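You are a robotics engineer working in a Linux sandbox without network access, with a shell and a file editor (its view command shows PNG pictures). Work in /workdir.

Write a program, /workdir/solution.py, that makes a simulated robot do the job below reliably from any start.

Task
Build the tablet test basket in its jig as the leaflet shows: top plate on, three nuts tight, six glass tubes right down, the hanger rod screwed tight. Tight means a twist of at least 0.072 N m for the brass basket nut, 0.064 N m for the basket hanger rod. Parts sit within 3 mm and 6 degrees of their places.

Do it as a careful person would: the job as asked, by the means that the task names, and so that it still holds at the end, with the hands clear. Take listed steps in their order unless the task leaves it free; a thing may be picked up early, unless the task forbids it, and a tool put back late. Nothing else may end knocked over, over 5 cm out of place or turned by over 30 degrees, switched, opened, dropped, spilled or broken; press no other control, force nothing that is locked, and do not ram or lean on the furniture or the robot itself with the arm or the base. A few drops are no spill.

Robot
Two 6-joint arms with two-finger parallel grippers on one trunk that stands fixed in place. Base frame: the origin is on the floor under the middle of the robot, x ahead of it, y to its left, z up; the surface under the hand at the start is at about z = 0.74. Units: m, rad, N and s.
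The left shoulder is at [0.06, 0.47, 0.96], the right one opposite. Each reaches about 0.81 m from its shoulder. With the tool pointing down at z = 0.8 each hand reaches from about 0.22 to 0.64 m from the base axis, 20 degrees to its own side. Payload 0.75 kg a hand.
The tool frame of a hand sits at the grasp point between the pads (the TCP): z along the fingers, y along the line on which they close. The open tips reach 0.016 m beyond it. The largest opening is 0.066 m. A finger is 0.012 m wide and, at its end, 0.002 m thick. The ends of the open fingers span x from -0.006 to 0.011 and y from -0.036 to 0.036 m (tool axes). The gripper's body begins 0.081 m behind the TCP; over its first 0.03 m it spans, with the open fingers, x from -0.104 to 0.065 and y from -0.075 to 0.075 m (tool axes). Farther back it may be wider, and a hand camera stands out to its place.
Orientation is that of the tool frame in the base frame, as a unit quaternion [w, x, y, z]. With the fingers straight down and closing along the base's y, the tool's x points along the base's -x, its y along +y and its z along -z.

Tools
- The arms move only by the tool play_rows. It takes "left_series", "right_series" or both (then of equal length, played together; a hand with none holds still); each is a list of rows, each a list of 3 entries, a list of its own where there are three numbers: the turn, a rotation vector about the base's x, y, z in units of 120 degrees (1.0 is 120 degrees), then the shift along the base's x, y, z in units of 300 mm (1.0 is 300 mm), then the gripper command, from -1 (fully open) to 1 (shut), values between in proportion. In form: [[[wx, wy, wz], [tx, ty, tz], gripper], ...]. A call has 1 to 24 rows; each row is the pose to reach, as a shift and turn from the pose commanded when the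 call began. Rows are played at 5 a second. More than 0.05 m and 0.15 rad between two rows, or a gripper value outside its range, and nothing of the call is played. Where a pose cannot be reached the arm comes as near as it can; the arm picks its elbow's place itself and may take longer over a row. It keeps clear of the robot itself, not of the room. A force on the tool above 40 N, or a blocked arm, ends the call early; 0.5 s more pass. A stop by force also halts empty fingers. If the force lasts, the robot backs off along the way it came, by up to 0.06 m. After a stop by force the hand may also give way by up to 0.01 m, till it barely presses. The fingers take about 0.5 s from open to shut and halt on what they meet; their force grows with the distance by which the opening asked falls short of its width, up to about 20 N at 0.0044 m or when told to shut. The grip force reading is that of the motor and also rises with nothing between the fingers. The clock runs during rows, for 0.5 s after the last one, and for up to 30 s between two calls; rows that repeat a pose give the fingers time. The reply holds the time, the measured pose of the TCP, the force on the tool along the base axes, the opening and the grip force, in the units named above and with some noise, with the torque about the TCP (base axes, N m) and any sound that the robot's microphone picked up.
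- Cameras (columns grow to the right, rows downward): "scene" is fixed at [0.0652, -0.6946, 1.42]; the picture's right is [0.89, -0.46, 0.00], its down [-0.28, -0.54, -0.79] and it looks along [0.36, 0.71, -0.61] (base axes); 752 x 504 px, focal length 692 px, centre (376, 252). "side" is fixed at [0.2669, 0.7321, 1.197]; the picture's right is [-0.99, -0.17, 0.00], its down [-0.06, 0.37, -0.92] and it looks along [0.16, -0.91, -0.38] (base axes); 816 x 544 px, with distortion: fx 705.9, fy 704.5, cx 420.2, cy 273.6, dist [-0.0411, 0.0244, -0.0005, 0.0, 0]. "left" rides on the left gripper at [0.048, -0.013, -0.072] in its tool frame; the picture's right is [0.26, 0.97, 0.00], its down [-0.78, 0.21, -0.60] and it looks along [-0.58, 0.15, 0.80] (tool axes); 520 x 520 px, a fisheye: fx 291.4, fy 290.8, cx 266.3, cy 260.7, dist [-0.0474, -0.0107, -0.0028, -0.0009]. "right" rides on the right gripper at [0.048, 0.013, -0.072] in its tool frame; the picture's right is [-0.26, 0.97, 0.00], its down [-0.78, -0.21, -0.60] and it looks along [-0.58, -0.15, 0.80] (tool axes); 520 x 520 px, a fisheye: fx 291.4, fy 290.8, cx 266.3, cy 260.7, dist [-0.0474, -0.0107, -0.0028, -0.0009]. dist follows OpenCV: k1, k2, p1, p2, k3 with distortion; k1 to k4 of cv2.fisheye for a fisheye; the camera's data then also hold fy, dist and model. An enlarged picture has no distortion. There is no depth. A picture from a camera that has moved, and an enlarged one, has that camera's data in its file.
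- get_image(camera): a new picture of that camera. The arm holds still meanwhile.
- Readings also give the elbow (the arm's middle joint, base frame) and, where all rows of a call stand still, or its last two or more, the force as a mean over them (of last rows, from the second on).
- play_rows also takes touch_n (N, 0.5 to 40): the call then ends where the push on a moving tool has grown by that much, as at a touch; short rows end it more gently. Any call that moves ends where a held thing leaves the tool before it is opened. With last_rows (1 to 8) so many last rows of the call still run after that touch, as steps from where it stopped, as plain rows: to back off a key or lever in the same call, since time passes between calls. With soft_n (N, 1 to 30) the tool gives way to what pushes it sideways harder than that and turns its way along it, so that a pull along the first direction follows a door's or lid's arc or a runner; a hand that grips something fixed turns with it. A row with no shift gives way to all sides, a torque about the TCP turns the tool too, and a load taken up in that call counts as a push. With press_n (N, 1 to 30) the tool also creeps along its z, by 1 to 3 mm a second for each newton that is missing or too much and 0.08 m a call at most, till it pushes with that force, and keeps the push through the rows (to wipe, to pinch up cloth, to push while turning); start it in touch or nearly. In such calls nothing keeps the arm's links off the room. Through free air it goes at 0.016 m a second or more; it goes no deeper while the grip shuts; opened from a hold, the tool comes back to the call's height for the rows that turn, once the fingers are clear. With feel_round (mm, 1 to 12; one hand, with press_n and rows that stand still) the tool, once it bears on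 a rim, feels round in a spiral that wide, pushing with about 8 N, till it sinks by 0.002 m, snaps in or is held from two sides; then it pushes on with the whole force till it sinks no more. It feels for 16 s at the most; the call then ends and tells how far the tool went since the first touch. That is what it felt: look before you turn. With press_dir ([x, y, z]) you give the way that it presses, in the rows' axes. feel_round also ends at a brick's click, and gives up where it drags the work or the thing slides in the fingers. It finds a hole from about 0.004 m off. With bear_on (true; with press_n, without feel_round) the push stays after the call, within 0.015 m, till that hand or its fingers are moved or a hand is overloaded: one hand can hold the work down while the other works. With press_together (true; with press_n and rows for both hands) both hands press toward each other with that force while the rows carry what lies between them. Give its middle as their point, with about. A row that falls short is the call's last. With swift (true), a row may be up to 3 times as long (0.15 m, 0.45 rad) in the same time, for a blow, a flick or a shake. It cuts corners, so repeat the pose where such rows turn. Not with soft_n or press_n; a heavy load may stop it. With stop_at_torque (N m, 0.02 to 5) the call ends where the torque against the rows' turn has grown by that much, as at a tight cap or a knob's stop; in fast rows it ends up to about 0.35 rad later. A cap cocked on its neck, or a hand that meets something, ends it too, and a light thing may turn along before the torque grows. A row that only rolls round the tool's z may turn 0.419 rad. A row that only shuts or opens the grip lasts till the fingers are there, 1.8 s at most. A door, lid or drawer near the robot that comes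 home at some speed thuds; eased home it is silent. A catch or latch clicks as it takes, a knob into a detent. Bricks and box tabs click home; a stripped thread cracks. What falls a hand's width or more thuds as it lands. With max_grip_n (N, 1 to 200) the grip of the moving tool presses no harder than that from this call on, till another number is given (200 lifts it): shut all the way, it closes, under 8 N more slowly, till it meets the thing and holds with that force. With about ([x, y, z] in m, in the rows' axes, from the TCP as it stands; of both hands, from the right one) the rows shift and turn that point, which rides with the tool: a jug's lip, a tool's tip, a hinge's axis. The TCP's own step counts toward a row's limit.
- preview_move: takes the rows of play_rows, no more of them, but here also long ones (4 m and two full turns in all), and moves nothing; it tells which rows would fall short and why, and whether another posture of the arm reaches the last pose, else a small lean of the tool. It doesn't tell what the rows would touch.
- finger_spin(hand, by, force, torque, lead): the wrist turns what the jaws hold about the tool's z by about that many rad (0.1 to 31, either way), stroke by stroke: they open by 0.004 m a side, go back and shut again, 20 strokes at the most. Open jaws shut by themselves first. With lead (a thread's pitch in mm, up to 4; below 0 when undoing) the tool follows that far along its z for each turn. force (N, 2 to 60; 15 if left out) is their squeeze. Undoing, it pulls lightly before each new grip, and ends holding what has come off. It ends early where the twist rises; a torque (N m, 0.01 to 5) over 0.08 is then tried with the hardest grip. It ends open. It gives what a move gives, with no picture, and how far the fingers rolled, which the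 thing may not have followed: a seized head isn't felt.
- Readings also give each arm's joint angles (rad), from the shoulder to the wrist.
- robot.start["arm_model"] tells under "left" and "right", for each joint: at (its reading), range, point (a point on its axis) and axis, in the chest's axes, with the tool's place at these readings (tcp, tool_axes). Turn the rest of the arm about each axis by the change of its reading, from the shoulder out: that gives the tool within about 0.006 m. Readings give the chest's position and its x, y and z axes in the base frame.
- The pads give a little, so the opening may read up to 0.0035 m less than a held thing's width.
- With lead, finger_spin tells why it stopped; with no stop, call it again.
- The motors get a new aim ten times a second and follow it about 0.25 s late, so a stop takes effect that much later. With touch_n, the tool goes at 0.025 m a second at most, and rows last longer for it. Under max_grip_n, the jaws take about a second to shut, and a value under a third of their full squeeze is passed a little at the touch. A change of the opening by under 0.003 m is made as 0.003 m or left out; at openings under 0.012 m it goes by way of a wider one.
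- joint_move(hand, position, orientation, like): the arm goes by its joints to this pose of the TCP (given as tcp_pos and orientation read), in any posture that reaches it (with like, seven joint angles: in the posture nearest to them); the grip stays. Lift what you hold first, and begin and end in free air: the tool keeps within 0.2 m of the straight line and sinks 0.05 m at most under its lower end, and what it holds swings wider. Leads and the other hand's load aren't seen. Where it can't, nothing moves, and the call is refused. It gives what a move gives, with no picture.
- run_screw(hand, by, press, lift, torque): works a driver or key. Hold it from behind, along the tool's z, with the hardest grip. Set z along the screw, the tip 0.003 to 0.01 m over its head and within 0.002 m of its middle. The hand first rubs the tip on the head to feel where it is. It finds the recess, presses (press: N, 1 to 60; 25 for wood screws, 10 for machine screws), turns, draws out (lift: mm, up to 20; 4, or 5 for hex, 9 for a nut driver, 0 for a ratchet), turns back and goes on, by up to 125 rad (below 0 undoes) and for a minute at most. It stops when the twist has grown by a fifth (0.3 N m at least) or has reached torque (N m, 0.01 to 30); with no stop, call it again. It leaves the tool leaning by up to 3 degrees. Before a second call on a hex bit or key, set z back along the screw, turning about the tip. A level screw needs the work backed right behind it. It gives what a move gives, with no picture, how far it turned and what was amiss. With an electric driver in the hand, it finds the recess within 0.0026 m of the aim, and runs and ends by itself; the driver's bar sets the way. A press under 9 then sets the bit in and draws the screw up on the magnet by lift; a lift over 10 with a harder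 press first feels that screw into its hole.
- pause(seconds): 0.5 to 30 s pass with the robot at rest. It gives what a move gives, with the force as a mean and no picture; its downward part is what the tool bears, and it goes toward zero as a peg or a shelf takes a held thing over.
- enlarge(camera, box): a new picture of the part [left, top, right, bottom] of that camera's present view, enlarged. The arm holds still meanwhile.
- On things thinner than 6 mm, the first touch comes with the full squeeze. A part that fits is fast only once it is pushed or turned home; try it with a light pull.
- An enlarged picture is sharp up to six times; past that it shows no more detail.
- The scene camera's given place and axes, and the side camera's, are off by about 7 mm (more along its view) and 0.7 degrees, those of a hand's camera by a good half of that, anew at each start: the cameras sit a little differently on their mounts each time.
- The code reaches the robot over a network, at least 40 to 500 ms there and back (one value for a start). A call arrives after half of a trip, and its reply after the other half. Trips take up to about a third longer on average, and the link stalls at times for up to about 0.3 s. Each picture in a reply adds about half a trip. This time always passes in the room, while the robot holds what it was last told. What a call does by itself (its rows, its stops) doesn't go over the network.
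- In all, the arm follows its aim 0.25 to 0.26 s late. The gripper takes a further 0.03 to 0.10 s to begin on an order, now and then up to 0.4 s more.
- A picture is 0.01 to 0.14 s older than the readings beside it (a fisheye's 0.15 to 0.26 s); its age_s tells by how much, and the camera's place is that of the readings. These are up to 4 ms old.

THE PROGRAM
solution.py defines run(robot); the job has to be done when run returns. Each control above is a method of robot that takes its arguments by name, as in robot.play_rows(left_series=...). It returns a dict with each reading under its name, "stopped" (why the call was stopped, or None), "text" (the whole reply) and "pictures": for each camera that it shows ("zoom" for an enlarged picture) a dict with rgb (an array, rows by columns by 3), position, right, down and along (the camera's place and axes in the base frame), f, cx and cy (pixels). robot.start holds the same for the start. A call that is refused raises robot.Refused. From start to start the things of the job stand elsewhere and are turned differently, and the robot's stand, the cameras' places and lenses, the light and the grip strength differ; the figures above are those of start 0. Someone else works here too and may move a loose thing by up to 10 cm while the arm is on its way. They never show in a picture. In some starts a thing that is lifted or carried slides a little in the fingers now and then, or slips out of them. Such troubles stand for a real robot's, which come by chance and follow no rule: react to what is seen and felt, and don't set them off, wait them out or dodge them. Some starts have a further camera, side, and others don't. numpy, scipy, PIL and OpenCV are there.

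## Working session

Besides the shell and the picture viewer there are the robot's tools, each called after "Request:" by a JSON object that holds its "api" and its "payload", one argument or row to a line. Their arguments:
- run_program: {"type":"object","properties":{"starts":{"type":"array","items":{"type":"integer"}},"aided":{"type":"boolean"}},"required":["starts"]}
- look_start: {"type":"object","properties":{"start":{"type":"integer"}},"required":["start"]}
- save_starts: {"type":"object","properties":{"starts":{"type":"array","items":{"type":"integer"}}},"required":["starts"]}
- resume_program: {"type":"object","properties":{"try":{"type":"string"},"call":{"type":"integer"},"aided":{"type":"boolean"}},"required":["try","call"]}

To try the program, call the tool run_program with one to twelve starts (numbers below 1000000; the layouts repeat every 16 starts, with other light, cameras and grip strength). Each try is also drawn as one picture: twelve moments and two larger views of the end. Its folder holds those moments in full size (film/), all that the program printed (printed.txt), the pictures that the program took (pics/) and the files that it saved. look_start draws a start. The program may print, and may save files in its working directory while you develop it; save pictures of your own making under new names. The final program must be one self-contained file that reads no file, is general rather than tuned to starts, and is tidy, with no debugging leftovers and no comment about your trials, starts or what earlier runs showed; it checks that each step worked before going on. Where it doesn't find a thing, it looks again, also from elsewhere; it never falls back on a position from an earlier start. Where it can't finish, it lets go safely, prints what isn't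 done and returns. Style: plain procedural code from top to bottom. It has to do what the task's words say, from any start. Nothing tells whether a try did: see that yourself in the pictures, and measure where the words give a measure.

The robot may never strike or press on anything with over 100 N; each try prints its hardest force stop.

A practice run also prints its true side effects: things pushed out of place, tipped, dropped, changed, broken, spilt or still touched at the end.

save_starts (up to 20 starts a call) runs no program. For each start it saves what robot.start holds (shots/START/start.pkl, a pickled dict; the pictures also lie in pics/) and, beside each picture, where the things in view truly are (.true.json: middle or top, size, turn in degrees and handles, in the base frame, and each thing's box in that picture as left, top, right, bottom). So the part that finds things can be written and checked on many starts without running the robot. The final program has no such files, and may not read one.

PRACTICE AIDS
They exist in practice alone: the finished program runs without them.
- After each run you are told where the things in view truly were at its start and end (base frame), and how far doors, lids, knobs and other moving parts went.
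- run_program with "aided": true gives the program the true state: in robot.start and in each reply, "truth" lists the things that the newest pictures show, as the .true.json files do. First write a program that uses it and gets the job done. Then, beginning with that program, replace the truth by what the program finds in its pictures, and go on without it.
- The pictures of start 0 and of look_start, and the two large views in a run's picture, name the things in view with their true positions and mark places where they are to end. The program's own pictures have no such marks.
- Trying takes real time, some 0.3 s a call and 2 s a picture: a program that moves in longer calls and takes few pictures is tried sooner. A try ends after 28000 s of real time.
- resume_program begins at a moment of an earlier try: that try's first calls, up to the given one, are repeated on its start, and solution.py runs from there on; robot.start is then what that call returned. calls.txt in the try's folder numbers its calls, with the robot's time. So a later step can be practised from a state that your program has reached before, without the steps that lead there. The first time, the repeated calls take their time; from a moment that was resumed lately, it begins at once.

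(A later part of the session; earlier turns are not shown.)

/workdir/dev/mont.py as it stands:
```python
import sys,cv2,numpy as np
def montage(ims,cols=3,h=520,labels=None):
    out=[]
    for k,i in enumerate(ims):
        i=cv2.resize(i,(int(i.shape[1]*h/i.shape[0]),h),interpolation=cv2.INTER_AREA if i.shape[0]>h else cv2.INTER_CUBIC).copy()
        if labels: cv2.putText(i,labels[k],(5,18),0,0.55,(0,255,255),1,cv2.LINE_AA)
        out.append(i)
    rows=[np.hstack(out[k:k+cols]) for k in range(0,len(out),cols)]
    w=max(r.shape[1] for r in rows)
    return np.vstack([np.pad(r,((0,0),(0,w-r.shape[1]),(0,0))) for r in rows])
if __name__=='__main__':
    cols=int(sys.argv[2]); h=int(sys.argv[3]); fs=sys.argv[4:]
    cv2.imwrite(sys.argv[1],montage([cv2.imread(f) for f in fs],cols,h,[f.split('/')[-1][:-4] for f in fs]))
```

```bash
cd /workdir; ls -la . src dev | head -80; cat src/a_head.py
```

```text
.:
total 40
drwxr-xr-x  8 agent agent 4096 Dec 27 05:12 .
drwxr-xr-x 22 root  root  4096 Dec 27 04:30 ..
drwxr-xr-x  2 agent agent 4096 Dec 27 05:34 dev
drwxr-xr-x  2 agent agent 4096 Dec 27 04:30 pics
drwxr-xr-x 20 agent agent 4096 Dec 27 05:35 runs
drwxr-xr-x 18 agent agent 4096 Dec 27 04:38 shots
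-rw-r--r--  1 agent agent 7558 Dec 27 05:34 solution.py
drwxr-xr-x  2 agent agent 4096 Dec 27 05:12 src
drwxr-xr-x  3 agent agent 4096 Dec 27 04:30 start0

dev:
total 60588
drwxr-xr-x 2 agent agent     4096 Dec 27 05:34 .
drwxr-xr-x 8 agent agent     4096 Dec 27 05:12 ..
-rw-r--r-- 1 agent agent  1800227 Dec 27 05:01 a.png
-rw-r--r-- 1 agent agent      853 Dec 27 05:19 an1.py
-rw-r--r-- 1 agent agent     1259 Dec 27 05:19 an2.py
-rw-r--r-- 1 agent agent      414 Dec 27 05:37 an3.py
-rw-r--r-- 1 agent agent      652 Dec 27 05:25 an4.py
-rw-r--r-- 1 agent agent     1336 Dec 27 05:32 an5.py
-rw-r--r-- 1 agent agent     1330 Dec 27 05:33 an6.py
-rw-r--r-- 1 agent agent  1991134 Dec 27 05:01 b.png
-rw-r--r-- 1 agent agent  1994957 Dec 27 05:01 c.png
-rw-r--r-- 1 agent agent      389 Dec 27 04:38 common.py
-rw-r--r-- 1 agent agent  2089566 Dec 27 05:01 d.png
-rw-r--r-- 1 agent agent     2634 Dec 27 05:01 e1.py
-rw-r--r-- 1 agent agent     2209 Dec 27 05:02 e2.py
-rw-r--r-- 1 agent agent     3514 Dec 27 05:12 ex1.py
-rw-r--r-- 1 agent agent     3397 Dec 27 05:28 ex2.py
-rw-r--r-- 1 agent agent     3654 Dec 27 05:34 ex3.py
-rw-r--r-- 1 agent agent     2145 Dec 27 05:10 f1.py
-rw-r--r-- 1 agent agent      807 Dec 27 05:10 f2.py
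-rw-r--r-- 1 agent agent     1622 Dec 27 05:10 f3.py
-rw-r--r-- 1 agent agent 32473966 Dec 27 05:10 fin.pkl
-rw-r--r-- 1 agent agent     1754 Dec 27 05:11 fr.py
-rw-r--r-- 1 agent agent      835 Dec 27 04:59 g1.py
-rw-r--r-- 1 agent agent     2483 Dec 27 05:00 g2.py
-rw-r--r-- 1 agent agent     2894 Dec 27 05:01 g3.py
-rw-r--r-- 1 agent agent     1070 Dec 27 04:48 k0.py
-rw-r--r-- 1 agent agent     1130 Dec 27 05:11 kin.py
-rw-r--r-- 1 agent agent    62302 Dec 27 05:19 m.png
-rw-r--r-- 1 agent agent  3326431 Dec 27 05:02 m12.png
-rw-r--r-- 1 agent agent  1207454 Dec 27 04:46 m2.png
-rw-r--r-- 1 agent agent  3759974 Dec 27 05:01 m5.png
-rw-r--r-- 1 agent agent  3728758 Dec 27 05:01 m7.png
-rw-r--r-- 1 agent agent      728 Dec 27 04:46 mont.py
-rw-r--r-- 1 agent agent   386670 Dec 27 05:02 poses.pkl
-rw-r--r-- 1 agent agent  2147334 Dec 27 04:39 scenes0.png
-rw-r--r-- 1 agent agent  2205690 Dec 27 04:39 scenes1.png
-rw-r--r-- 1 agent agent  2305807 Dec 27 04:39 scenes2.png
-rw-r--r-- 1 agent agent  2407731 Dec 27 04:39 scenes3.png
-rw-r--r-- 1 agent agent     3436 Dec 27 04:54 t.py
-rw-r--r-- 1 agent agent     1932 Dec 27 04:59 v0.py
-rw-r--r-- 1 agent agent     3925 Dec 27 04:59 v1.py
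-rw-r--r-- 1 agent agent     1793 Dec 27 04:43 x0.py
-rw-r--r-- 1 agent agent     1530 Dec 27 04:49 x1.py

src:
total 12
drwxr-xr-x 2 agent agent 4096 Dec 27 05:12 .
drwxr-xr-x 8 agent agent 4096 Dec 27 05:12 ..
-rw-r--r-- 1 agent agent 3904 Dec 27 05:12 a_head.py
"""Build the tablet test basket in its jig: top plate, three nuts, six tubes, hanger rod.

Poses are 4 x 4 matrices in metres. The "room" frame is level, with the table at TABLE.
Both arms are calibrated against the jig with their own cameras, and every part is found
again right before it is taken and measured in the fingers before it is set down.
"""
import cv2
import numpy as np
from scipy.optimize import least_squares
from scipy.spatial.transform import Rotation

cv2.setNumThreads(1)

# ---------------------------------------------------------------- the robot

HANDS = ("left", "right")
SIDE = {"left": 1.0, "right": -1.0}
UPPER_ARM = np.array([0.05955, 0.0, 0.3])
FOREARM = 0.3
HAND_LENGTH = 0.19974
JOINT_LOW = np.array([-3.0, -1.75, 0.5, -2.9, 0.25, -2.95])
JOINT_HIGH = np.array([3.0, 1.17, 3.0, 2.9, 2.15, 2.95])
TIP = 0.016
FULL_OPENING = 0.066
UP = np.array([0.0, 0.0, 1.0])


# ---------------------------------------------------------------- geometry

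def rot(vector):
    return cv2.Rodrigues(np.asarray(vector, float))[0]


def rot_y(angle):
    c, s = np.cos(angle), np.sin(angle)
    return np.array([[c, 0, s], [0, 1, 0], [-s, 0, c]])


def rot_z(angle):
    c, s = np.cos(angle), np.sin(angle)
    return np.array([[c, -s, 0], [s, c, 0], [0, 0, 1]])


def rotvec(matrix):
    return Rotation.from_matrix(matrix[:3, :3]).as_rotvec()


def pose(turn=None, place=(0, 0, 0)):
    result = np.eye(4)
    result[:3, 3] = place
    if turn is not None:
        result[:3, :3] = turn
    return result


def shift(x=0.0, y=0.0, z=0.0):
    return pose(None, (x, y, z))


def nudge(six):
    return pose(rot(six[:3]), six[3:6])


def inverse(frame):
    return pose(frame[:3, :3].T, -frame[:3, :3].T @ frame[:3, 3])


def apply(frame, points):
    return np.asarray(points) @ frame[:3, :3].T + frame[:3, 3]


def length(vector):
    return float(np.linalg.norm(vector))


def unit(vector):
    return vector / (np.linalg.norm(vector, axis=-1, keepdims=True) + 1e-12)


def heading(vector):
    return float(np.arctan2(vector[1], vector[0]))


def wrap(angle, period=2 * np.pi):
    return (angle + period / 2) % period - period / 2


def swing(a, b):
    """The smallest rotation that takes direction a to direction b."""
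    axis = np.cross(unit(a), unit(b))
    return rot(unit(axis) * np.arctan2(length(axis), unit(a) @ unit(b)))


def aim(yaw, tilt=0.0):
    """Fingers down, then leaning by tilt so that they point toward yaw, away from the camera."""
    return rot_z(yaw) @ rot_y(-tilt) @ np.diag([-1.0, 1.0, -1.0])


def between(a, b, share):
    turn = rot(rotvec(b[:3, :3] @ a[:3, :3].T) * share)
    return pose(turn @ a[:3, :3], a[:3, 3] + (b[:3, 3] - a[:3, 3]) * share)


# ---------------------------------------------------------------- kinematics

def shoulder(hand):
    return np.array([0.06, 0.47 * SIDE[hand], 0.96])


def forward(hand, q):
    turn = rot_z(q[0]) @ rot_y(q[1])
    elbow = shoulder(hand) + turn @ UPPER_ARM
    turn = turn @ rot_y(q[2])
    wrist = elbow + FOREARM * turn[:, 2]
    turn = turn @ rot_z(q[3]) @ rot_y(q[4]) @ rot_z(q[5])
    return pose(turn, wrist + HAND_LENGTH * turn[:, 2])


def backward(hand, tool):
    """Joint angles with the elbow up; a pose beyond reach gives the straight arm."""
    wrist = tool[:3, 3] - HAND_LENGTH * tool[:3, 2] - shoulder(hand)
    upper, crook = length(UPPER_ARM), np.arctan2(UPPER_ARM[0], UPPER_ARM[2])
    bend = np.arccos(np.clip((wrist @ wrist - upper ** 2 - FOREARM ** 2) / (2 * upper * FOREARM), -1, 1))
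    lean = np.arctan2(length(wrist[:2]), wrist[2]) - np.arctan2(FOREARM * np.sin(bend), upper + FOREARM * np.cos(bend))
    rest = (rot_z(heading(wrist)) @ rot_y(lean + bend)).T @ tool[:3, :3]
    return np.array([heading(wrist), lean - crook, bend + crook, np.arctan2(rest[1, 2], rest[0, 2]),
                     np.arccos(np.clip(rest[2, 2], -1, 1)), np.arctan2(rest[2, 1], -rest[2, 0])])
```

```bash
cd /workdir/dev; cat common.py v0.py v1.py g2.py g3.py e1.py
```

```text
import pickle, json, glob, os, numpy as np, cv2
def load(s):
    return pickle.load(open(f'/workdir/shots/{s}/start.pkl','rb'))
def truth(s):
    out=[]
    for f in sorted(glob.glob(f'/workdir/shots/{s}/pics/*.true.json')):
        for t in json.load(open(f))['things']:
            if not any(o['name']==t['name'] and o['centre']==t['centre'] for o in out): out.append(t)
    return out
import numpy as np, cv2, json
from scipy.spatial.transform import Rotation as Rot
from scipy import ndimage
def rv(w): return cv2.Rodrigues(np.asarray(w,float))[0]
def ortho(M):
    u,_,v=np.linalg.svd(M); return u@v
def frame(R,p):
    T=np.eye(4); T[:3,:3]=R; T[:3,3]=p; return T
def inv(T): return frame(T[:3,:3].T,-T[:3,:3].T@T[:3,3])
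def app(T,P): return np.asarray(P)@T[:3,:3].T+T[:3,3]
def camera(d):
    c=dict(d); c['T']=frame(ortho(np.array([d['right'],d['down'],d['along']]).T),d['position'])
    c.setdefault('fy',c['f']); c.setdefault('model','pinhole')
    return c
def loadpic(f):
    d=json.load(open(f.replace('.png','.json'))); d['rgb']=cv2.imread(f)[:,:,::-1].copy(); return camera(d)
def project(c,P):
    x,y,z=P[...,0],P[...,1],P[...,2]
    if c['model']=='fisheye':
        r=np.hypot(x,y)+1e-12; t=np.arctan2(r,z); k=c['dist']; t2=t*t
        s=t*(1+t2*(k[0]+t2*(k[1]+t2*(k[2]+t2*k[3]))))/r; x,y=x*s,y*s
    else:
        z=np.maximum(z,1e-4); x,y=x/z,y/z
        if c['model']=='radial':
            k1,k2,p1,p2,k3=c['dist']; r2=x*x+y*y; s=1+r2*(k1+r2*(k2+r2*k3))
            x,y=x*s+2*p1*x*y+p2*(r2+2*x*x),y*s+p1*(r2+2*y*y)+2*p2*x*y
    return np.stack([c['f']*x+c['cx']-0.5,c['fy']*y+c['cy']-0.5],-1)
def rays(c,uv):
    uv=np.asarray(uv,float); x=(uv[...,0]+0.5-c['cx'])/c['f']; y=(uv[...,1]+0.5-c['cy'])/c['fy']
    if c['model']=='fisheye':
        r=np.hypot(x,y)+1e-12; t=r.copy(); k=c['dist']
        for _ in range(8):
            t2=np.minimum(t*t,2.2); t=r/(1+t2*(k[0]+t2*(k[1]+t2*(k[2]+t2*k[3]))))
        return np.stack([x/r*np.sin(t),y/r*np.sin(t),np.cos(t)],-1)
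    if c['model']=='radial':
        k1,k2,p1,p2,k3=c['dist']; a,b=x,y
        for _ in range(6):
            r2=a*a+b*b; s=1+r2*(k1+r2*(k2+r2*k3))
            a,b=(x-2*p1*a*b-p2*(r2+2*a*a))/s,(y-p1*(r2+2*b*b)-2*p2*a*b)/s
        x,y=a,b
    d=np.stack([x,y,np.ones_like(x)],-1); return d/np.linalg.norm(d,axis=-1,keepdims=True)
from v0 import *
def rim(eye,x,y,z,r,n=40,arc=(0,180)):
    """points of a circle; arc: degrees away from the side that faces the eye"""
    b=np.arctan2(eye[1]-y,eye[0]-x); a=arc[0]+(np.arange(n//2)+0.5)/(n//2)*(arc[1]-arc[0]); a=b+np.radians(np.r_[a,-a])
    N=np.stack([np.cos(a),np.sin(a),0*a],1)
    return np.array([x,y,z])+r*N, np.stack([-N[:,1],N[:,0],0*a],1)
def sides(eye,x,y,r,z0,z1,n=8):
    d=np.array([eye[0]-x,eye[1]-y]); b=np.arctan2(d[1],d[0]); w=np.arccos(min(r/np.linalg.norm(d),1))
    z=z0+(np.arange(n)+0.5)/n*(z1-z0)
    P=np.vstack([np.stack([x+r*np.cos(b+s*w)+0*z,y+r*np.sin(b+s*w)+0*z,z],1) for s in(1,-1)])
    T=np.zeros_like(P); T[:n,2]=1; T[n:,2]=-1
    return P,T
def line(a,b,n=20):
    a,b=np.array(a,float),np.array(b,float); t=(np.arange(n)+0.5)[:,None]/n
    return a+t*(b-a), np.tile((b-a)/np.linalg.norm(b-a),(n,1))
def hidden(eye,P,drums,m=0.0003):
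    D=eye-P; out=np.zeros(len(P),bool)
    for x,y,r,z0,z1,holes in drums:
        ta=(z0+m-P[:,2])/D[:,2]; tb=(z1-m-P[:,2])/D[:,2]
        lo=np.maximum(np.minimum(ta,tb),0); hi=np.minimum(np.maximum(ta,tb),1)
        q=P[:,:2]-[x,y]; t=np.clip(-(q*D[:,:2]).sum(1)/(D[:,:2]**2).sum(1),lo,hi)
        hit=(lo<hi)&(np.linalg.norm(q+t[:,None]*D[:,:2],axis=1)<r-m)
        for hx,hy,hr in holes:
            q=P[:,:2]-[hx,hy]
            hit&=~((np.linalg.norm(q+lo[:,None]*D[:,:2],axis=1)<hr+m)&(np.linalg.norm(q+hi[:,None]*D[:,:2],axis=1)<hr+m))
        out|=hit
    return out
def prep(c):
    if 'img' not in c: c['img']=cv2.GaussianBlur(np.sqrt(c['rgb'].astype(np.float32)/255),(0,0),0.7)
    return c['img']
def search(c,uv,nrm,w):
    img=prep(c); s=np.arange(-w-1,w+1.01,0.5); tan=nrm[:,::-1]*[1,-1]
    prof=0
    for o in(-1,0,1):
        g=(uv[:,None]+s[None,:,None]*nrm[:,None]+o*tan[:,None]).astype(np.float32)
        prof=prof+cv2.remap(img,g[...,0],g[...,1],cv2.INTER_LINEAR,borderMode=cv2.BORDER_REPLICATE)/3
    d=np.linalg.norm(prof[:,2:]-prof[:,:-2],axis=2); s=s[1:-1]
    pk=(d[:,1:-1]>=d[:,:-2])&(d[:,1:-1]>d[:,2:])
    sc=np.where(pk,d[:,1:-1]*np.exp(-0.5*(s[1:-1]/(0.7*w))**2),0); k=sc.argmax(1)+1; i=np.arange(len(uv))
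    a,b,e=d[i,k-1],d[i,k],d[i,k+1]
    off=s[k]+0.25*(a-e)/np.minimum(a-2*b+e,-1e-9)
    return off,np.where(sc.max(1)>0,b,0)
def fit(views,model,x0,steps,widths=(8,5,3,2,2),verbose=False,prior=None):
    """model(x,k)->(Pcam,Tcam,visible) for view k"""
    x=np.array(x0,float); steps=np.array(steps,float)
    for w in widths:
        obs=[]
        for k,c in enumerate(views):
            P,T,vis=model(x,k); uv=project(c,P); t=project(c,P+T*1e-4)-uv; t/=np.linalg.norm(t,axis=1,keepdims=True)+1e-12
            n=t[:,::-1]*[1,-1]; H,W=c['rgb'].shape[:2]
            off,st=search(c,uv,n,w)
            ok=vis&(uv[:,0]>3)&(uv[:,0]<W-4)&(uv[:,1]>3)&(uv[:,1]<H-4)&(st>0.012)
            obs.append((uv+off[:,None]*n,n,ok,np.minimum(st/0.06,1)))
        def res(x): return np.concatenate([((project(c,model(x,k)[0])-o[0])*o[1]).sum(1)[o[2]] for k,(c,o) in enumerate(zip(views,obs))])
        wt=np.concatenate([o[3][o[2]] for o in obs])
        r0=res(x); J=np.stack([(res(x+np.eye(len(x))[i]*steps[i]*0.01)-r0)/0.01 for i in range(len(x))],1)
        d=np.zeros(len(x))
        for it in range(6):
            r=r0+J@d; sg=max(w*0.6*0.7**it,0.35); W=wt/(1+(r/sg)**2)**2
            A=J.T@(W[:,None]*J)+np.eye(len(x))*0.1; d=d-np.linalg.solve(A,J.T@(W*r)+0.1*d)
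        x=x+d*steps
        if verbose: print(w,len(r),np.median(np.abs(r)).round(3),(np.abs(r)<0.7).mean().round(2))
    return x,r,obs,np.sqrt(np.diag(np.linalg.inv(A)))*steps*0.3
def draw(c,P,vis,k=2,im=None,col=(0,0,255)):
    if im is None: im=cv2.resize((255*(c['rgb'][:,:,::-1]/255.)**0.7).astype('uint8'),None,fx=k,fy=k,interpolation=cv2.INTER_CUBIC)
    for p in project(c,P[vis]):
        if np.abs(p).max()<5000: cv2.circle(im,(int(((p[0]+0.5)*k-0.5)*16),int(((p[1]+0.5)*k-0.5)*16)),20,col,-1,cv2.LINE_AA,4)
    return im
from v1 import *
np.set_printoptions(precision=5,suppress=True,linewidth=200)
names='hj Rp zb0 zb1 Rb zs zt rp rs Rh rh rh2 zm'.split()
g0=[0.016,0.041,0.003,0.0098,0.049,0.0623,0.075,0.0045,0.002,0.0285,0.0135,0.0125,0.0035]
def frame_edges(eye,g):
    hj,Rp,zb0,zb1,Rb,zs,zt,rp,rs,Rh,rh,rh2,zm=g; a=0.062
    E=[]; C=[(a,a),(-a,a),(-a,-a),(a,-a)]; V=[]
    for i in range(4):
        p,q=C[i],C[(i+1)%4]; nrm=(np.array(p)+q)/2/a
        E.append(line((*p,0),(*q,0),24)); V+=[True]*24
        E.append(line((*p,-hj),(*q,-hj),24)); V+=[eye[:2]@nrm>a+0.01 and not(i in(0,2) and 8<j<16) for j in range(24)]
    drums=[(0,0,Rb,0,zb1,[(Rh*np.cos(t),Rh*np.sin(t),rh) for t in np.radians(np.arange(30,390,60))])]
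    E.append(rim(eye,0,0,zb1,Rb,80)); E.append(rim(eye,0,0,zb0,Rb,40,(0,75)))
    for t in np.radians([0,120,240]):
        x,y=Rp*np.cos(t),Rp*np.sin(t)
        E+=[sides(eye,x,y,rp,zb1,zs,14),rim(eye,x,y,zs,rp,12),sides(eye,x,y,rs,zs+0.003,zt-0.002,4),rim(eye,x,y,zt,0.001,2,(150,180))]
        drums+=[(x,y,rp,zb1,zs,[]),(x,y,rs,zs,zt,[])]
    for t in np.radians(np.arange(30,390,60)):
        E.append(rim(eye,Rh*np.cos(t),Rh*np.sin(t),zb1,rh,30))
        E.append(rim(eye,Rh*np.cos(t),Rh*np.sin(t),zm,rh2,12,(120,180)))
    P=np.vstack([e[0] for e in E]); T=np.vstack([e[1] for e in E])
    vis=~hidden(eye,P,drums); vis[:len(V)]&=V
    return P,T,vis
if __name__=='__main__':
    views=[loadpic(f) for f in('../runs/003_start0/pics/005_zoom.png','../runs/003_start0/pics/002_zoom.png')]
    W=frame(np.eye(3),[0.492,-0.02,0.756]); T0=[inv(c['T'])@W for c in views]
    def pose(x,k): return T0[k]@frame(rv(x[6*k:6*k+3]),x[6*k+3:6*k+6])
    def model(x,k):
        T=pose(x,k); P,D,vis=frame_edges(inv(T)[:3,3],x[12:]); return app(T,P),D@T[:3,:3].T,vis
    from scipy.optimize import least_squares
    x=np.r_[0.00571,-0.0021,0.00385,0.00349,0.0027,-0.00276,np.zeros(6),g0]
    pts=np.array([(128,229),(449,128),(648,337),(308,460),(281,56),(505,63),(393,179)]); a=0.062
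    X=np.array([(-a,a,0),(a,a,0),(a,-a,0),(-a,-a,0),(-.0205,.0355,.075),(.041,0,.075),(-.0205,-.0355,.075)])
    x[6:12]=least_squares(lambda y:(project(views[1],app(T0[1]@frame(rv(y[:3]),y[3:]),X))-pts).ravel(),np.zeros(6)).x
    x,r,obs,sd=fit(views,model,x,([0.01]*3+[0.001]*3)*2+[0.001]*len(g0),widths=(4,3,2,2,2),verbose=True)
    for n,v,s in zip(names,x[12:],sd[12:]): print(n,round(v*1e3,2),round(s*1e3,3))
    print(x[:12])
    P,_,vis=model(x,0); cv2.imwrite('m.png',draw(views[0],P,vis))
from g2 import *
from scipy.optimize import least_squares
PIC='../runs/003_start0/pics/'
W=frame(np.eye(3),[0.492,-0.02,0.756])
xs=np.array([ 0.00144,-0.00354,0.00324,0.00278,0.00564,-0.00069,-0.00002,0.00893,0.00175,-0.01126,-0.00141,-0.00354])
def cw(c,k): return inv(c['T'])@W@frame(rv(xs[6*k:6*k+3]),xs[6*k+3:6*k+6])@inv(W)
def job(files,cams,edges,names,g0,p0,yaw,out,widths=(12,8,5,3,2,2)):
    views=[loadpic(PIC+f+'_zoom.png') for f in files]; C=[cw(c,k) for c,k in zip(views,cams)]
    n=len(views)
    def model(x,k):
        T=C[k]@frame(rv([0,0,x[3*k+2]]),[x[3*k],x[3*k+1],0.74]); P,D,vis=edges(inv(T)[:3,3],x[3*n:]); return app(T,P),D@T[:3,:3].T,vis
    x=np.r_[[p0[0],p0[1],yaw]*n,g0]
    x,*_=fit(views,model,x,[0.001,0.001,0.01]*n+[1e-6]*len(g0),widths=widths)
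    x,r,obs,sd=fit(views,model,x,[0.001,0.001,0.01]*n+[0.001]*len(g0),widths=(6,4,3,2,2))
    print(out,x[:3*n],np.median(abs(r)),{a:round(v*1e3,2) for a,v in zip(names.split(),x[3*n:].tolist())})
    P,_,vis=model(x,0); cv2.imwrite(out+'.png',draw(views[0],P,vis))
def cat(E,eye,drums):
    P=np.vstack([e[0] for e in E]); T=np.vstack([e[1] for e in E]); return P,T,~hidden(eye,P,drums)
def plate(eye,g):
    t,R,rh,rh2,rs,rb,zb,rst,zt=g
    hs=[(.0285*np.cos(a),.0285*np.sin(a)) for a in np.radians(np.arange(30,390,60))]
    E=[rim(eye,0,0,t,R,80),rim(eye,0,0,0,R,40,(0,80)),sides(eye,0,0,rb,t+.001,zb-.001),rim(eye,0,0,zb,rb-0.0002,12,(110,180)),sides(eye,0,0,rst,zb+.001,zt-.002,4),rim(eye,0,0,zt,0.001,2,(150,180))]
    for h in hs: E+=[rim(eye,*h,t,rh,30),rim(eye,*h,0,rh2,12,(120,180))]
    for a in np.radians([0,120,240]): E+=[rim(eye,.041*np.cos(a),.041*np.sin(a),t,rs,16)]
    return cat(E,eye,[(0,0,R,0,t,[(*h,rh) for h in hs]),(0,0,rb,t,zb,[]),(0,0,rst,zb,zt,[])])
job(['006','003'],[0,1],plate,'t R rh rh2 rs rb zb rst zt',[.007,.049,.0138,.013,.0033,.007,.018,.0025,.024],(0.372,0.099),np.radians(-9),'a')
def nut(eye,g):
    r,z1,z0,r0,rh=g
    E=[rim(eye,0,0,z1,r,48),sides(eye,0,0,r,z0+.001,z1-.001),rim(eye,0,0,0,r0,16,(0,70)),rim(eye,0,0,z1,rh,12)]
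    return cat(E,eye,[(0,0,r-.0005,z0,z1,[])])
for p in [(0.605,0.151),(0.59,0.212)]:
    job(['007'],[0],nut,'r z1 z0 r0 rh',[.0072,.013,.003,.0065,.002],p,0,'b')
def rod(eye,g):
    rk,z1,z0,rr,R,zs,rh=g
    E=[rim(eye,0,0,z1,rk,48),sides(eye,0,0,rk,z0+.001,z1-.001),rim(eye,0,0,z0,rk,24,(0,70)),sides(eye,0,0,rr,.028,z0,20),sides(eye,0,0,R,.002,zs-.003),rim(eye,0,0,0,R,30,(0,80)),rim(eye,0,0,zs,rh,30)]
    return cat(E,eye,[(0,0,rk-.0005,z0,z1,[]),(0,0,rr,0,z0,[])])
job(['007','004'],[0,1],rod,'rk z1 z0 rr R zs rh',[.0108,.095,.079,.004,.026,.026,.008],(0.544,0.142),0,'c')
def tube(eye,g):
    r,ri,h=g
    E=[rim(eye,0,0,h,r,24,(100,180)),rim(eye,0,0,h,ri,24,(0,80)),sides(eye,0,0,r,.003,h-.003,20),rim(eye,0,0,0,r,24,(0,80))]
    return cat(E,eye,[])
job(['005'],[0],tube,'r ri h',[.012,.0105,.0775],(0.419,-0.103),0,'d',widths=(6,4,2))
from g2 import *
import pickle,sys
exec(open('x0.py').read()); exec(open('k0.py').read())
np.set_printoptions(precision=2,suppress=True,linewidth=200)
G=[0.016,0.041,0.003,0.010,0.0489,0.062,0.0745,0.0045,0.00185,0.0285,0.01375,0.013,0.0032]
def grad(c):
    if 'grad' not in c:
        im=cv2.GaussianBlur(prep(c),(0,0),1.2); gx=cv2.Sobel(im,-1,1,0)/8; gy=cv2.Sobel(im,-1,0,1)/8
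        a=(gx*gx-gy*gy).sum(2); b=(2*gx*gy).sum(2); m=np.sqrt(np.hypot(a,b))+1e-6; s=np.minimum(m/0.03,1)/m**2
        c['grad']=np.dstack([a*s,b*s]).astype(np.float32)
    return c['grad']
def coarse(c,T,edges,rad=50):
    P,D,vis=edges(inv(T)[:3,3]); P=app(T,P[vis][::3]); D=D[vis][::3]@T[:3,:3].T; g=np.pad(grad(c),((rad,rad),(rad,rad),(0,0))); best=(-1e9,)
    ctr=T[:3,3]
    for roll in np.radians([-4,0,4]):
      for sc in(0.95,1,1.05):
        R=rv(ctr/np.linalg.norm(ctr)*roll); Q=P@R.T+ctr*(sc-1); uv=project(c,Q); t=project(c,Q+D@R.T*1e-4)-uv; a=2*np.arctan2(t[:,1],t[:,0])+np.pi
        acc=0
        for (u,v),ca,sa in zip(np.round(uv).astype(int),np.cos(a),np.sin(a)):
            if 0<=u<520 and 0<=v<520:
                w=g[v:v+2*rad+1:2,u:u+2*rad+1:2]; acc=acc+w[...,0]*ca+w[...,1]*sa
        k=np.unravel_index(acc.argmax(),acc.shape)
        if acc.max()>best[0]: best=(acc.max(),R,sc,np.array([k[1],k[0]])*2-rad)
    _,R,sc,sh=best; a=ctr/np.linalg.norm(ctr); b=rays(c,project(c,ctr)+sh)
    return frame(rv(np.cross(a,b)),[0,0,0])@frame(R,ctr*(sc-1))@T
out={}
for s,F in((5,(0.392,0.08)),(7,(0.442,-0.07)),(12,(0.442,0.03))):
    st,LOG=pickle.load(open(f'../runs/005_start{s}/log.pkl','rb')); W=frame(np.eye(3),[*F,0.756]); ims=[]
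    for i,(name,tag,kw,r,dt,cmd) in enumerate(LOG):
        if name!='get_image': continue
        h=kw['camera']; c=camera(r['pictures'][h]); T0=coarse(c,inv(c['T'])@W,lambda e:frame_edges(e,G))
        def model(x,k):
            T=T0@frame(rv(x[:3]),x[3:]); P,D,vis=frame_edges(inv(T)[:3,3],G); return app(T,P),D@T[:3,:3].T,vis
        x,res,obs,sd=fit([c],model,np.zeros(6),[0.01]*3+[0.001]*3,widths=(6,4,3,2,2,2))
        Tc=W@inv(T0@frame(rv(x[:3]),x[3:])); r0=LOG[i-1][3]
        print(s,h[0],len(res),(abs(res)<0.7).mean().round(2),'dp',(Tc[:3,3]-c['T'][:3,3])*1e3,'dw',np.degrees(Rot.from_matrix(Tc[:3,:3]@c['T'][:3,:3].T).as_rotvec()),'sd',np.degrees(sd[:3]),'q',joints(r0,h))
        out.setdefault((s,h),[]).append((Tc,c['T'],{k:v for k,v in r0.items() if k!='pictures'},ik(h,*cmd[h]),(abs(res)<0.7).mean()))
        P,_,vis=model(x,0); ims.append(draw(c,P,vis))
    from mont import montage
    cv2.imwrite(f'm{s}.png',montage(ims[10:16],3,660))
pickle.dump(out,open('poses.pkl','wb'))
```

```bash
cd /workdir/dev; cat e2.py f3.py ex1.py
```

```text
from v0 import *
import pickle,sys
from scipy.optimize import least_squares
exec(open('x0.py').read()); exec(open('k0.py').read())
np.set_printoptions(precision=2,suppress=True,linewidth=220)
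D=pickle.load(open('poses.pkl','rb'))
FF={5:(0.392,0.08),7:(0.442,-0.07),12:(0.442,0.03)}
def jac(h,q):
    p,R=fk(h,q); J=np.zeros((6,6))
    for i in range(6):
        p2,R2=fk(h,q+np.eye(6)[i]*1e-6); J[:3,i]=(p2-p)/1e-6; J[3:,i]=Rot.from_matrix(R2@R.T).as_rotvec()/1e-6
    return J
def grav(h,q):
    def U(q):
        p,R=fk(h,q); s=SIGN[h]; A=Rz(s*q[0])@Ry(q[1]); e=A@[0.06,0,0.3]; w=p-L3*R[:,2]-SH[h]
        return 9.8*(0.8*0.7*e[2]+0.8*(e[2]+w[2])/2+0.9*(w[2]+0.09*R[2,2]))
    return np.array([(U(q+np.eye(6)[i]*1e-5)-U(q))/1e-5 for i in range(6)])
for mode in ('off','off+g','off+g+dir','off+base','off+tcprot'):
  print(mode)
  for (s,h),obs in D.items():
    W=frame(np.eye(3),[*FF[s],0.756]); pre=[]
    for Tc,Tr,r,qc,qual in obs:
        q=joints(r,h); p,R=fk(h,q); pre.append((q,inv(frame(R,p))@Tr,grav(h,q),q-qc-np.array([0,0.022,0.005,0,0,0])))
    def res(x,prior=True):
        out=[]
        for (Tc,*_),(q,M,g,e) in zip(obs,pre):
            dq=x[:6].copy()
            if '+g' in mode: dq+=x[12:18]*g*np.array([0,.2,.4,2,2,0])
            if 'dir' in mode: dq+=x[18:24]*np.tanh(e/np.array([.002,.01,.005,.002,.004,.003]))
            p,R=fk(h,q+dq); T=frame(R,p)
            if 'base' in mode: T=frame(np.eye(3),SH[h])@frame(rv(x[12:15]),x[15:18]*0.2)@frame(np.eye(3),-SH[h])@T
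            if 'tcprot' in mode: T=frame(rv(x[12:15])@R,p+x[15:18]*0.2)
            T=T@M@frame(rv(x[6:9]),x[9:12]); E=inv(W)@T@inv(Tc)@W
            out.append(np.r_[app(E,[0,0,0.02])-[0,0,0.02],Rot.from_matrix(E[:3,:3]).as_rotvec()*0.1]*1e3)
        out=np.array(out)
        return np.r_[out.ravel(),x[:6]/0.1,x[6:9]/0.03,x[9:12]/0.01,x[12:]/0.1] if prior else out
    r=least_squares(res,np.zeros(24)); o=res(r.x,False); x=r.x
    print(s,h[0],'rms mm',np.sqrt((o[:,:3]**2).mean(0)),'deg',np.degrees(np.sqrt((o[:,3:]**2).mean(0))/100),'off',np.degrees(x[:6]).round(1),'mount',np.degrees(x[6:9]).round(1),(x[9:12]*1e3).round(1),np.degrees(x[12:18]).round(1),np.degrees(x[18:]).round(2) if 'dir' in mode else '')
from g2 import *
import pickle,sys
from mont import montage
np.set_printoptions(precision=3,suppress=True,linewidth=200)
res=pickle.load(open('fin.pkl','rb'))
def fingers(w,g,eye):
    xa,xb,ka,kb,t,ky,gap,zb,yi=g; zt=0.016; E=[]; V=[]
    for s in(1,-1):
        y=s*(w/2+gap); near=s*eye[1]>0
        E+=[line((xa,y,zt),(xa-ka*0.06,y+s*yi*0.06,zt-0.06),20),line((xb,y+s*t,zb),(xb+kb*0.03,y+s*(t+ky*0.03),zb-0.03),14),line((xa+.002,y,zt),(xb-.002,y,zb),5)]
        seen=s*eye[1]<w/2-0.002
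        V+=[seen]*20+[True]*14+[seen]*5
    return np.vstack([e[0] for e in E]),np.vstack([e[1] for e in E]),np.array(V)
g0=[-0.004,0.010,0.15,0.22,0.002,0.35,0,0.016,0]
views=[];meta=[]
for i,(s,(h,M,M2,fin)) in enumerate(res.items()):
    for c,w in fin[1::2][:3]: views.append(c); meta.append((i,M2,w))
def mount(x,i,M2): return frame(rv(x[9+6*i:12+6*i]),[0,0,0])@frame(M2[:3,:3],[0,0,0])+np.pad((M2[:3,3]+x[12+6*i:15+6*i])[:,None],((0,1),(3,0)))
def model(x,k):
    i,M2,w=meta[k]; M=mount(x,i,M2); T=inv(M); P,D,V=fingers(w,x[:9],M[:3,3]); return app(T,P),D@T[:3,:3].T,V
x=np.r_[g0,np.zeros(24)]
gs=[.001,.001,.03,.03,1e-6,.03,.001,1e-6,.01]
x,r,obs,sd=fit(views,model,x,gs+([1e-6]*3+[1e-4]*3)*4,widths=(25,18,12,8,6,4),verbose=True)
x,r,obs,sd=fit(views,model,x,gs+([1e-4]*3+[2e-4]*3)*4,widths=(6,4,3,2,2,2),verbose=True)
print(x[:9]*1e3,sd[:9]*1e3)
for i,(s,(h,M,M2,fin)) in enumerate(res.items()): print(s,np.degrees(x[9+6*i:12+6*i]),x[12+6*i:15+6*i]*1e3,mount(x,i,M2)[:3,3]*1e3)
ims=[]
for k in range(len(views)):
    P,_,V=model(x,k); ims.append(draw(views[k],P,V))
cv2.imwrite('m.png',montage(ims[0::3]+ims[2::3],4,600))
import pickle,time
LOG=[]
def read_pose(r,h):
    w,x,y,z=r[h+'_orientation']; return pose(Rotation.from_quat([x,y,z,w]).as_matrix(),r[h+'_tcp_pos'])
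def lag(q,way):
    fore=FOREARM*np.sin(q[1]+q[2]); tool=(rot_y(q[1]+q[2])@rot_z(q[3])@rot_y(q[4]))
    out=fore+0.07*tool[0,2]; load=1.6*(rot_y(q[1])@UPPER_ARM)[0]+out
    pull=np.cross(UP,tool[:,2])
    sag=np.array([0,7.5+27*load,26*out,12*pull@rot_y(q[1]+q[2])[:,2],20*pull@tool[:,1],0])
    drag=np.array([3.3,3.5+27*load,9.5,3.5,5,4.5])
    return (sag-way*drag)/1000
def play(robot,A,cmds,tag,hold=1,g=-1.0):
    h=A['hand']; Ts=[]; last=A['cq']
    for c in cmds:
        a,b=forward(h,last),forward(h,c)
        n=int(max(1,np.ceil(length(b[:3,3]-a[:3,3])/0.042),np.ceil(length(rotvec(b@inverse(a)))/0.125)))
        Ts+=[(last+(c-last)*(i+1)/n) for i in range(n)]; last=c
    Ts+=[last]*hold
    for k in range(0,len(Ts),24):
        T0=A['cmd']; rows=[]
        for c in Ts[k:k+24]:
            T=forward(h,c); rows.append([(rotvec(T@inverse(T0))/np.radians(120)).tolist(),((T[:3,3]-T0[:3,3])/0.3).tolist(),g])
        r=robot.play_rows(**{h+'_series':rows}); A['cmd']=T; A['cq']=c
        if r['stopped'] or 'reach' in r['text']: print(r['text'][:300])
    note(A,r,tag)
def note(A,r,tag):
    h=A['hand']; A['T']=read_pose(r,h); A['q']=backward(h,A['T'])
    LOG.append((tag,r['time'],A['cq'].copy(),A['q'].copy(),A['goal'].copy(),A['way'].copy(),r[h+'_joint angles'],r[h+'_wrist_force'],r[h+'_torque']))
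def follow(robot,A,qs,tag,hold=1):
    cmds=[]; last=A['q']; way=A['way'].copy(); moved=np.zeros(6,bool); c=A['cq']
    for q in qs:
        d=q-last; now=np.abs(d)>0.0007; way=np.where(now,np.sign(d),way); moved|=now; last=np.where(now,q,last)
        c=np.where(moved,q-lag(q,way)-np.where(way>0,A['trim'][0],A['trim'][1]),c); cmds.append(c)
    A['way']=way; A['goal']=qs[-1]
    play(robot,A,cmds,tag,hold)
    seen=A['q']-A['cq']-lag(A['q'],way)
    for k,s in enumerate((1,-1)): A['trim'][k]=np.where(moved&(way==s),0.3*A['trim'][k]+0.7*seen,A['trim'][k])
def run(robot):
    rng=np.random.default_rng(int(abs(robot.start['left_tcp_pos'][0])*1e5))
    h='left'
    for k in HANDS:
        T=pose(aim(0),(0.30,0.42*SIDE[k],1.03)); x,y,z,w=Rotation.from_matrix(T[:3,:3]).as_quat()
        r=robot.joint_move(hand=k,position=T[:3,3].tolist(),orientation=[w,x,y,z])
    T=pose(aim(0),(0.30,0.42,1.03))
    A={'hand':h,'cmd':T,'cq':backward(h,T),'way':np.zeros(6),'trim':np.zeros((2,6)),'goal':backward(h,T)}; note(A,r,'start')
    for n in range(16):
        while True:
            p=np.array([rng.uniform(0.25,0.52),rng.uniform(-0.1,0.3),0.94]); az=heading(p-shoulder(h))
            T=pose(aim(az+rng.uniform(-0.7,0.7),rng.choice([0,0.3,0.6])),p); q=backward(h,T)
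            if (q>JOINT_LOW).all() and (q<JOINT_HIGH).all() and (n%2 or q[2]<0.9): break
        m=int(np.abs(q-A['q']).max()/0.1)+2; q0=A['q']
        follow(robot,A,[q0+(q-q0)*(i+1)/m for i in range(m)],'move',hold=n%3)
        for k in range(3): follow(robot,A,[q],'fix%d'%k,hold=n%3)
        for k in range(2):
            qs=[backward(h,shift(z=-0.015*k-0.005*(i+1))@T) for i in range(3)]
            follow(robot,A,qs,'down%d'%k,hold=n%3)
        if n%4<2: note(A,robot.pause(seconds=3),'pause')
        else:
            play(robot,A,[A['q']-lag(A['q'],0)],'centre',hold=0); note(A,robot.pause(seconds=3),'pausec')
        qs=[backward(h,shift(z=-0.03+0.005*(i+1))@T) for i in range(3)]
        follow(robot,A,qs,'up',hold=n%3)
    pickle.dump(LOG,open('log.pkl','wb'))
```

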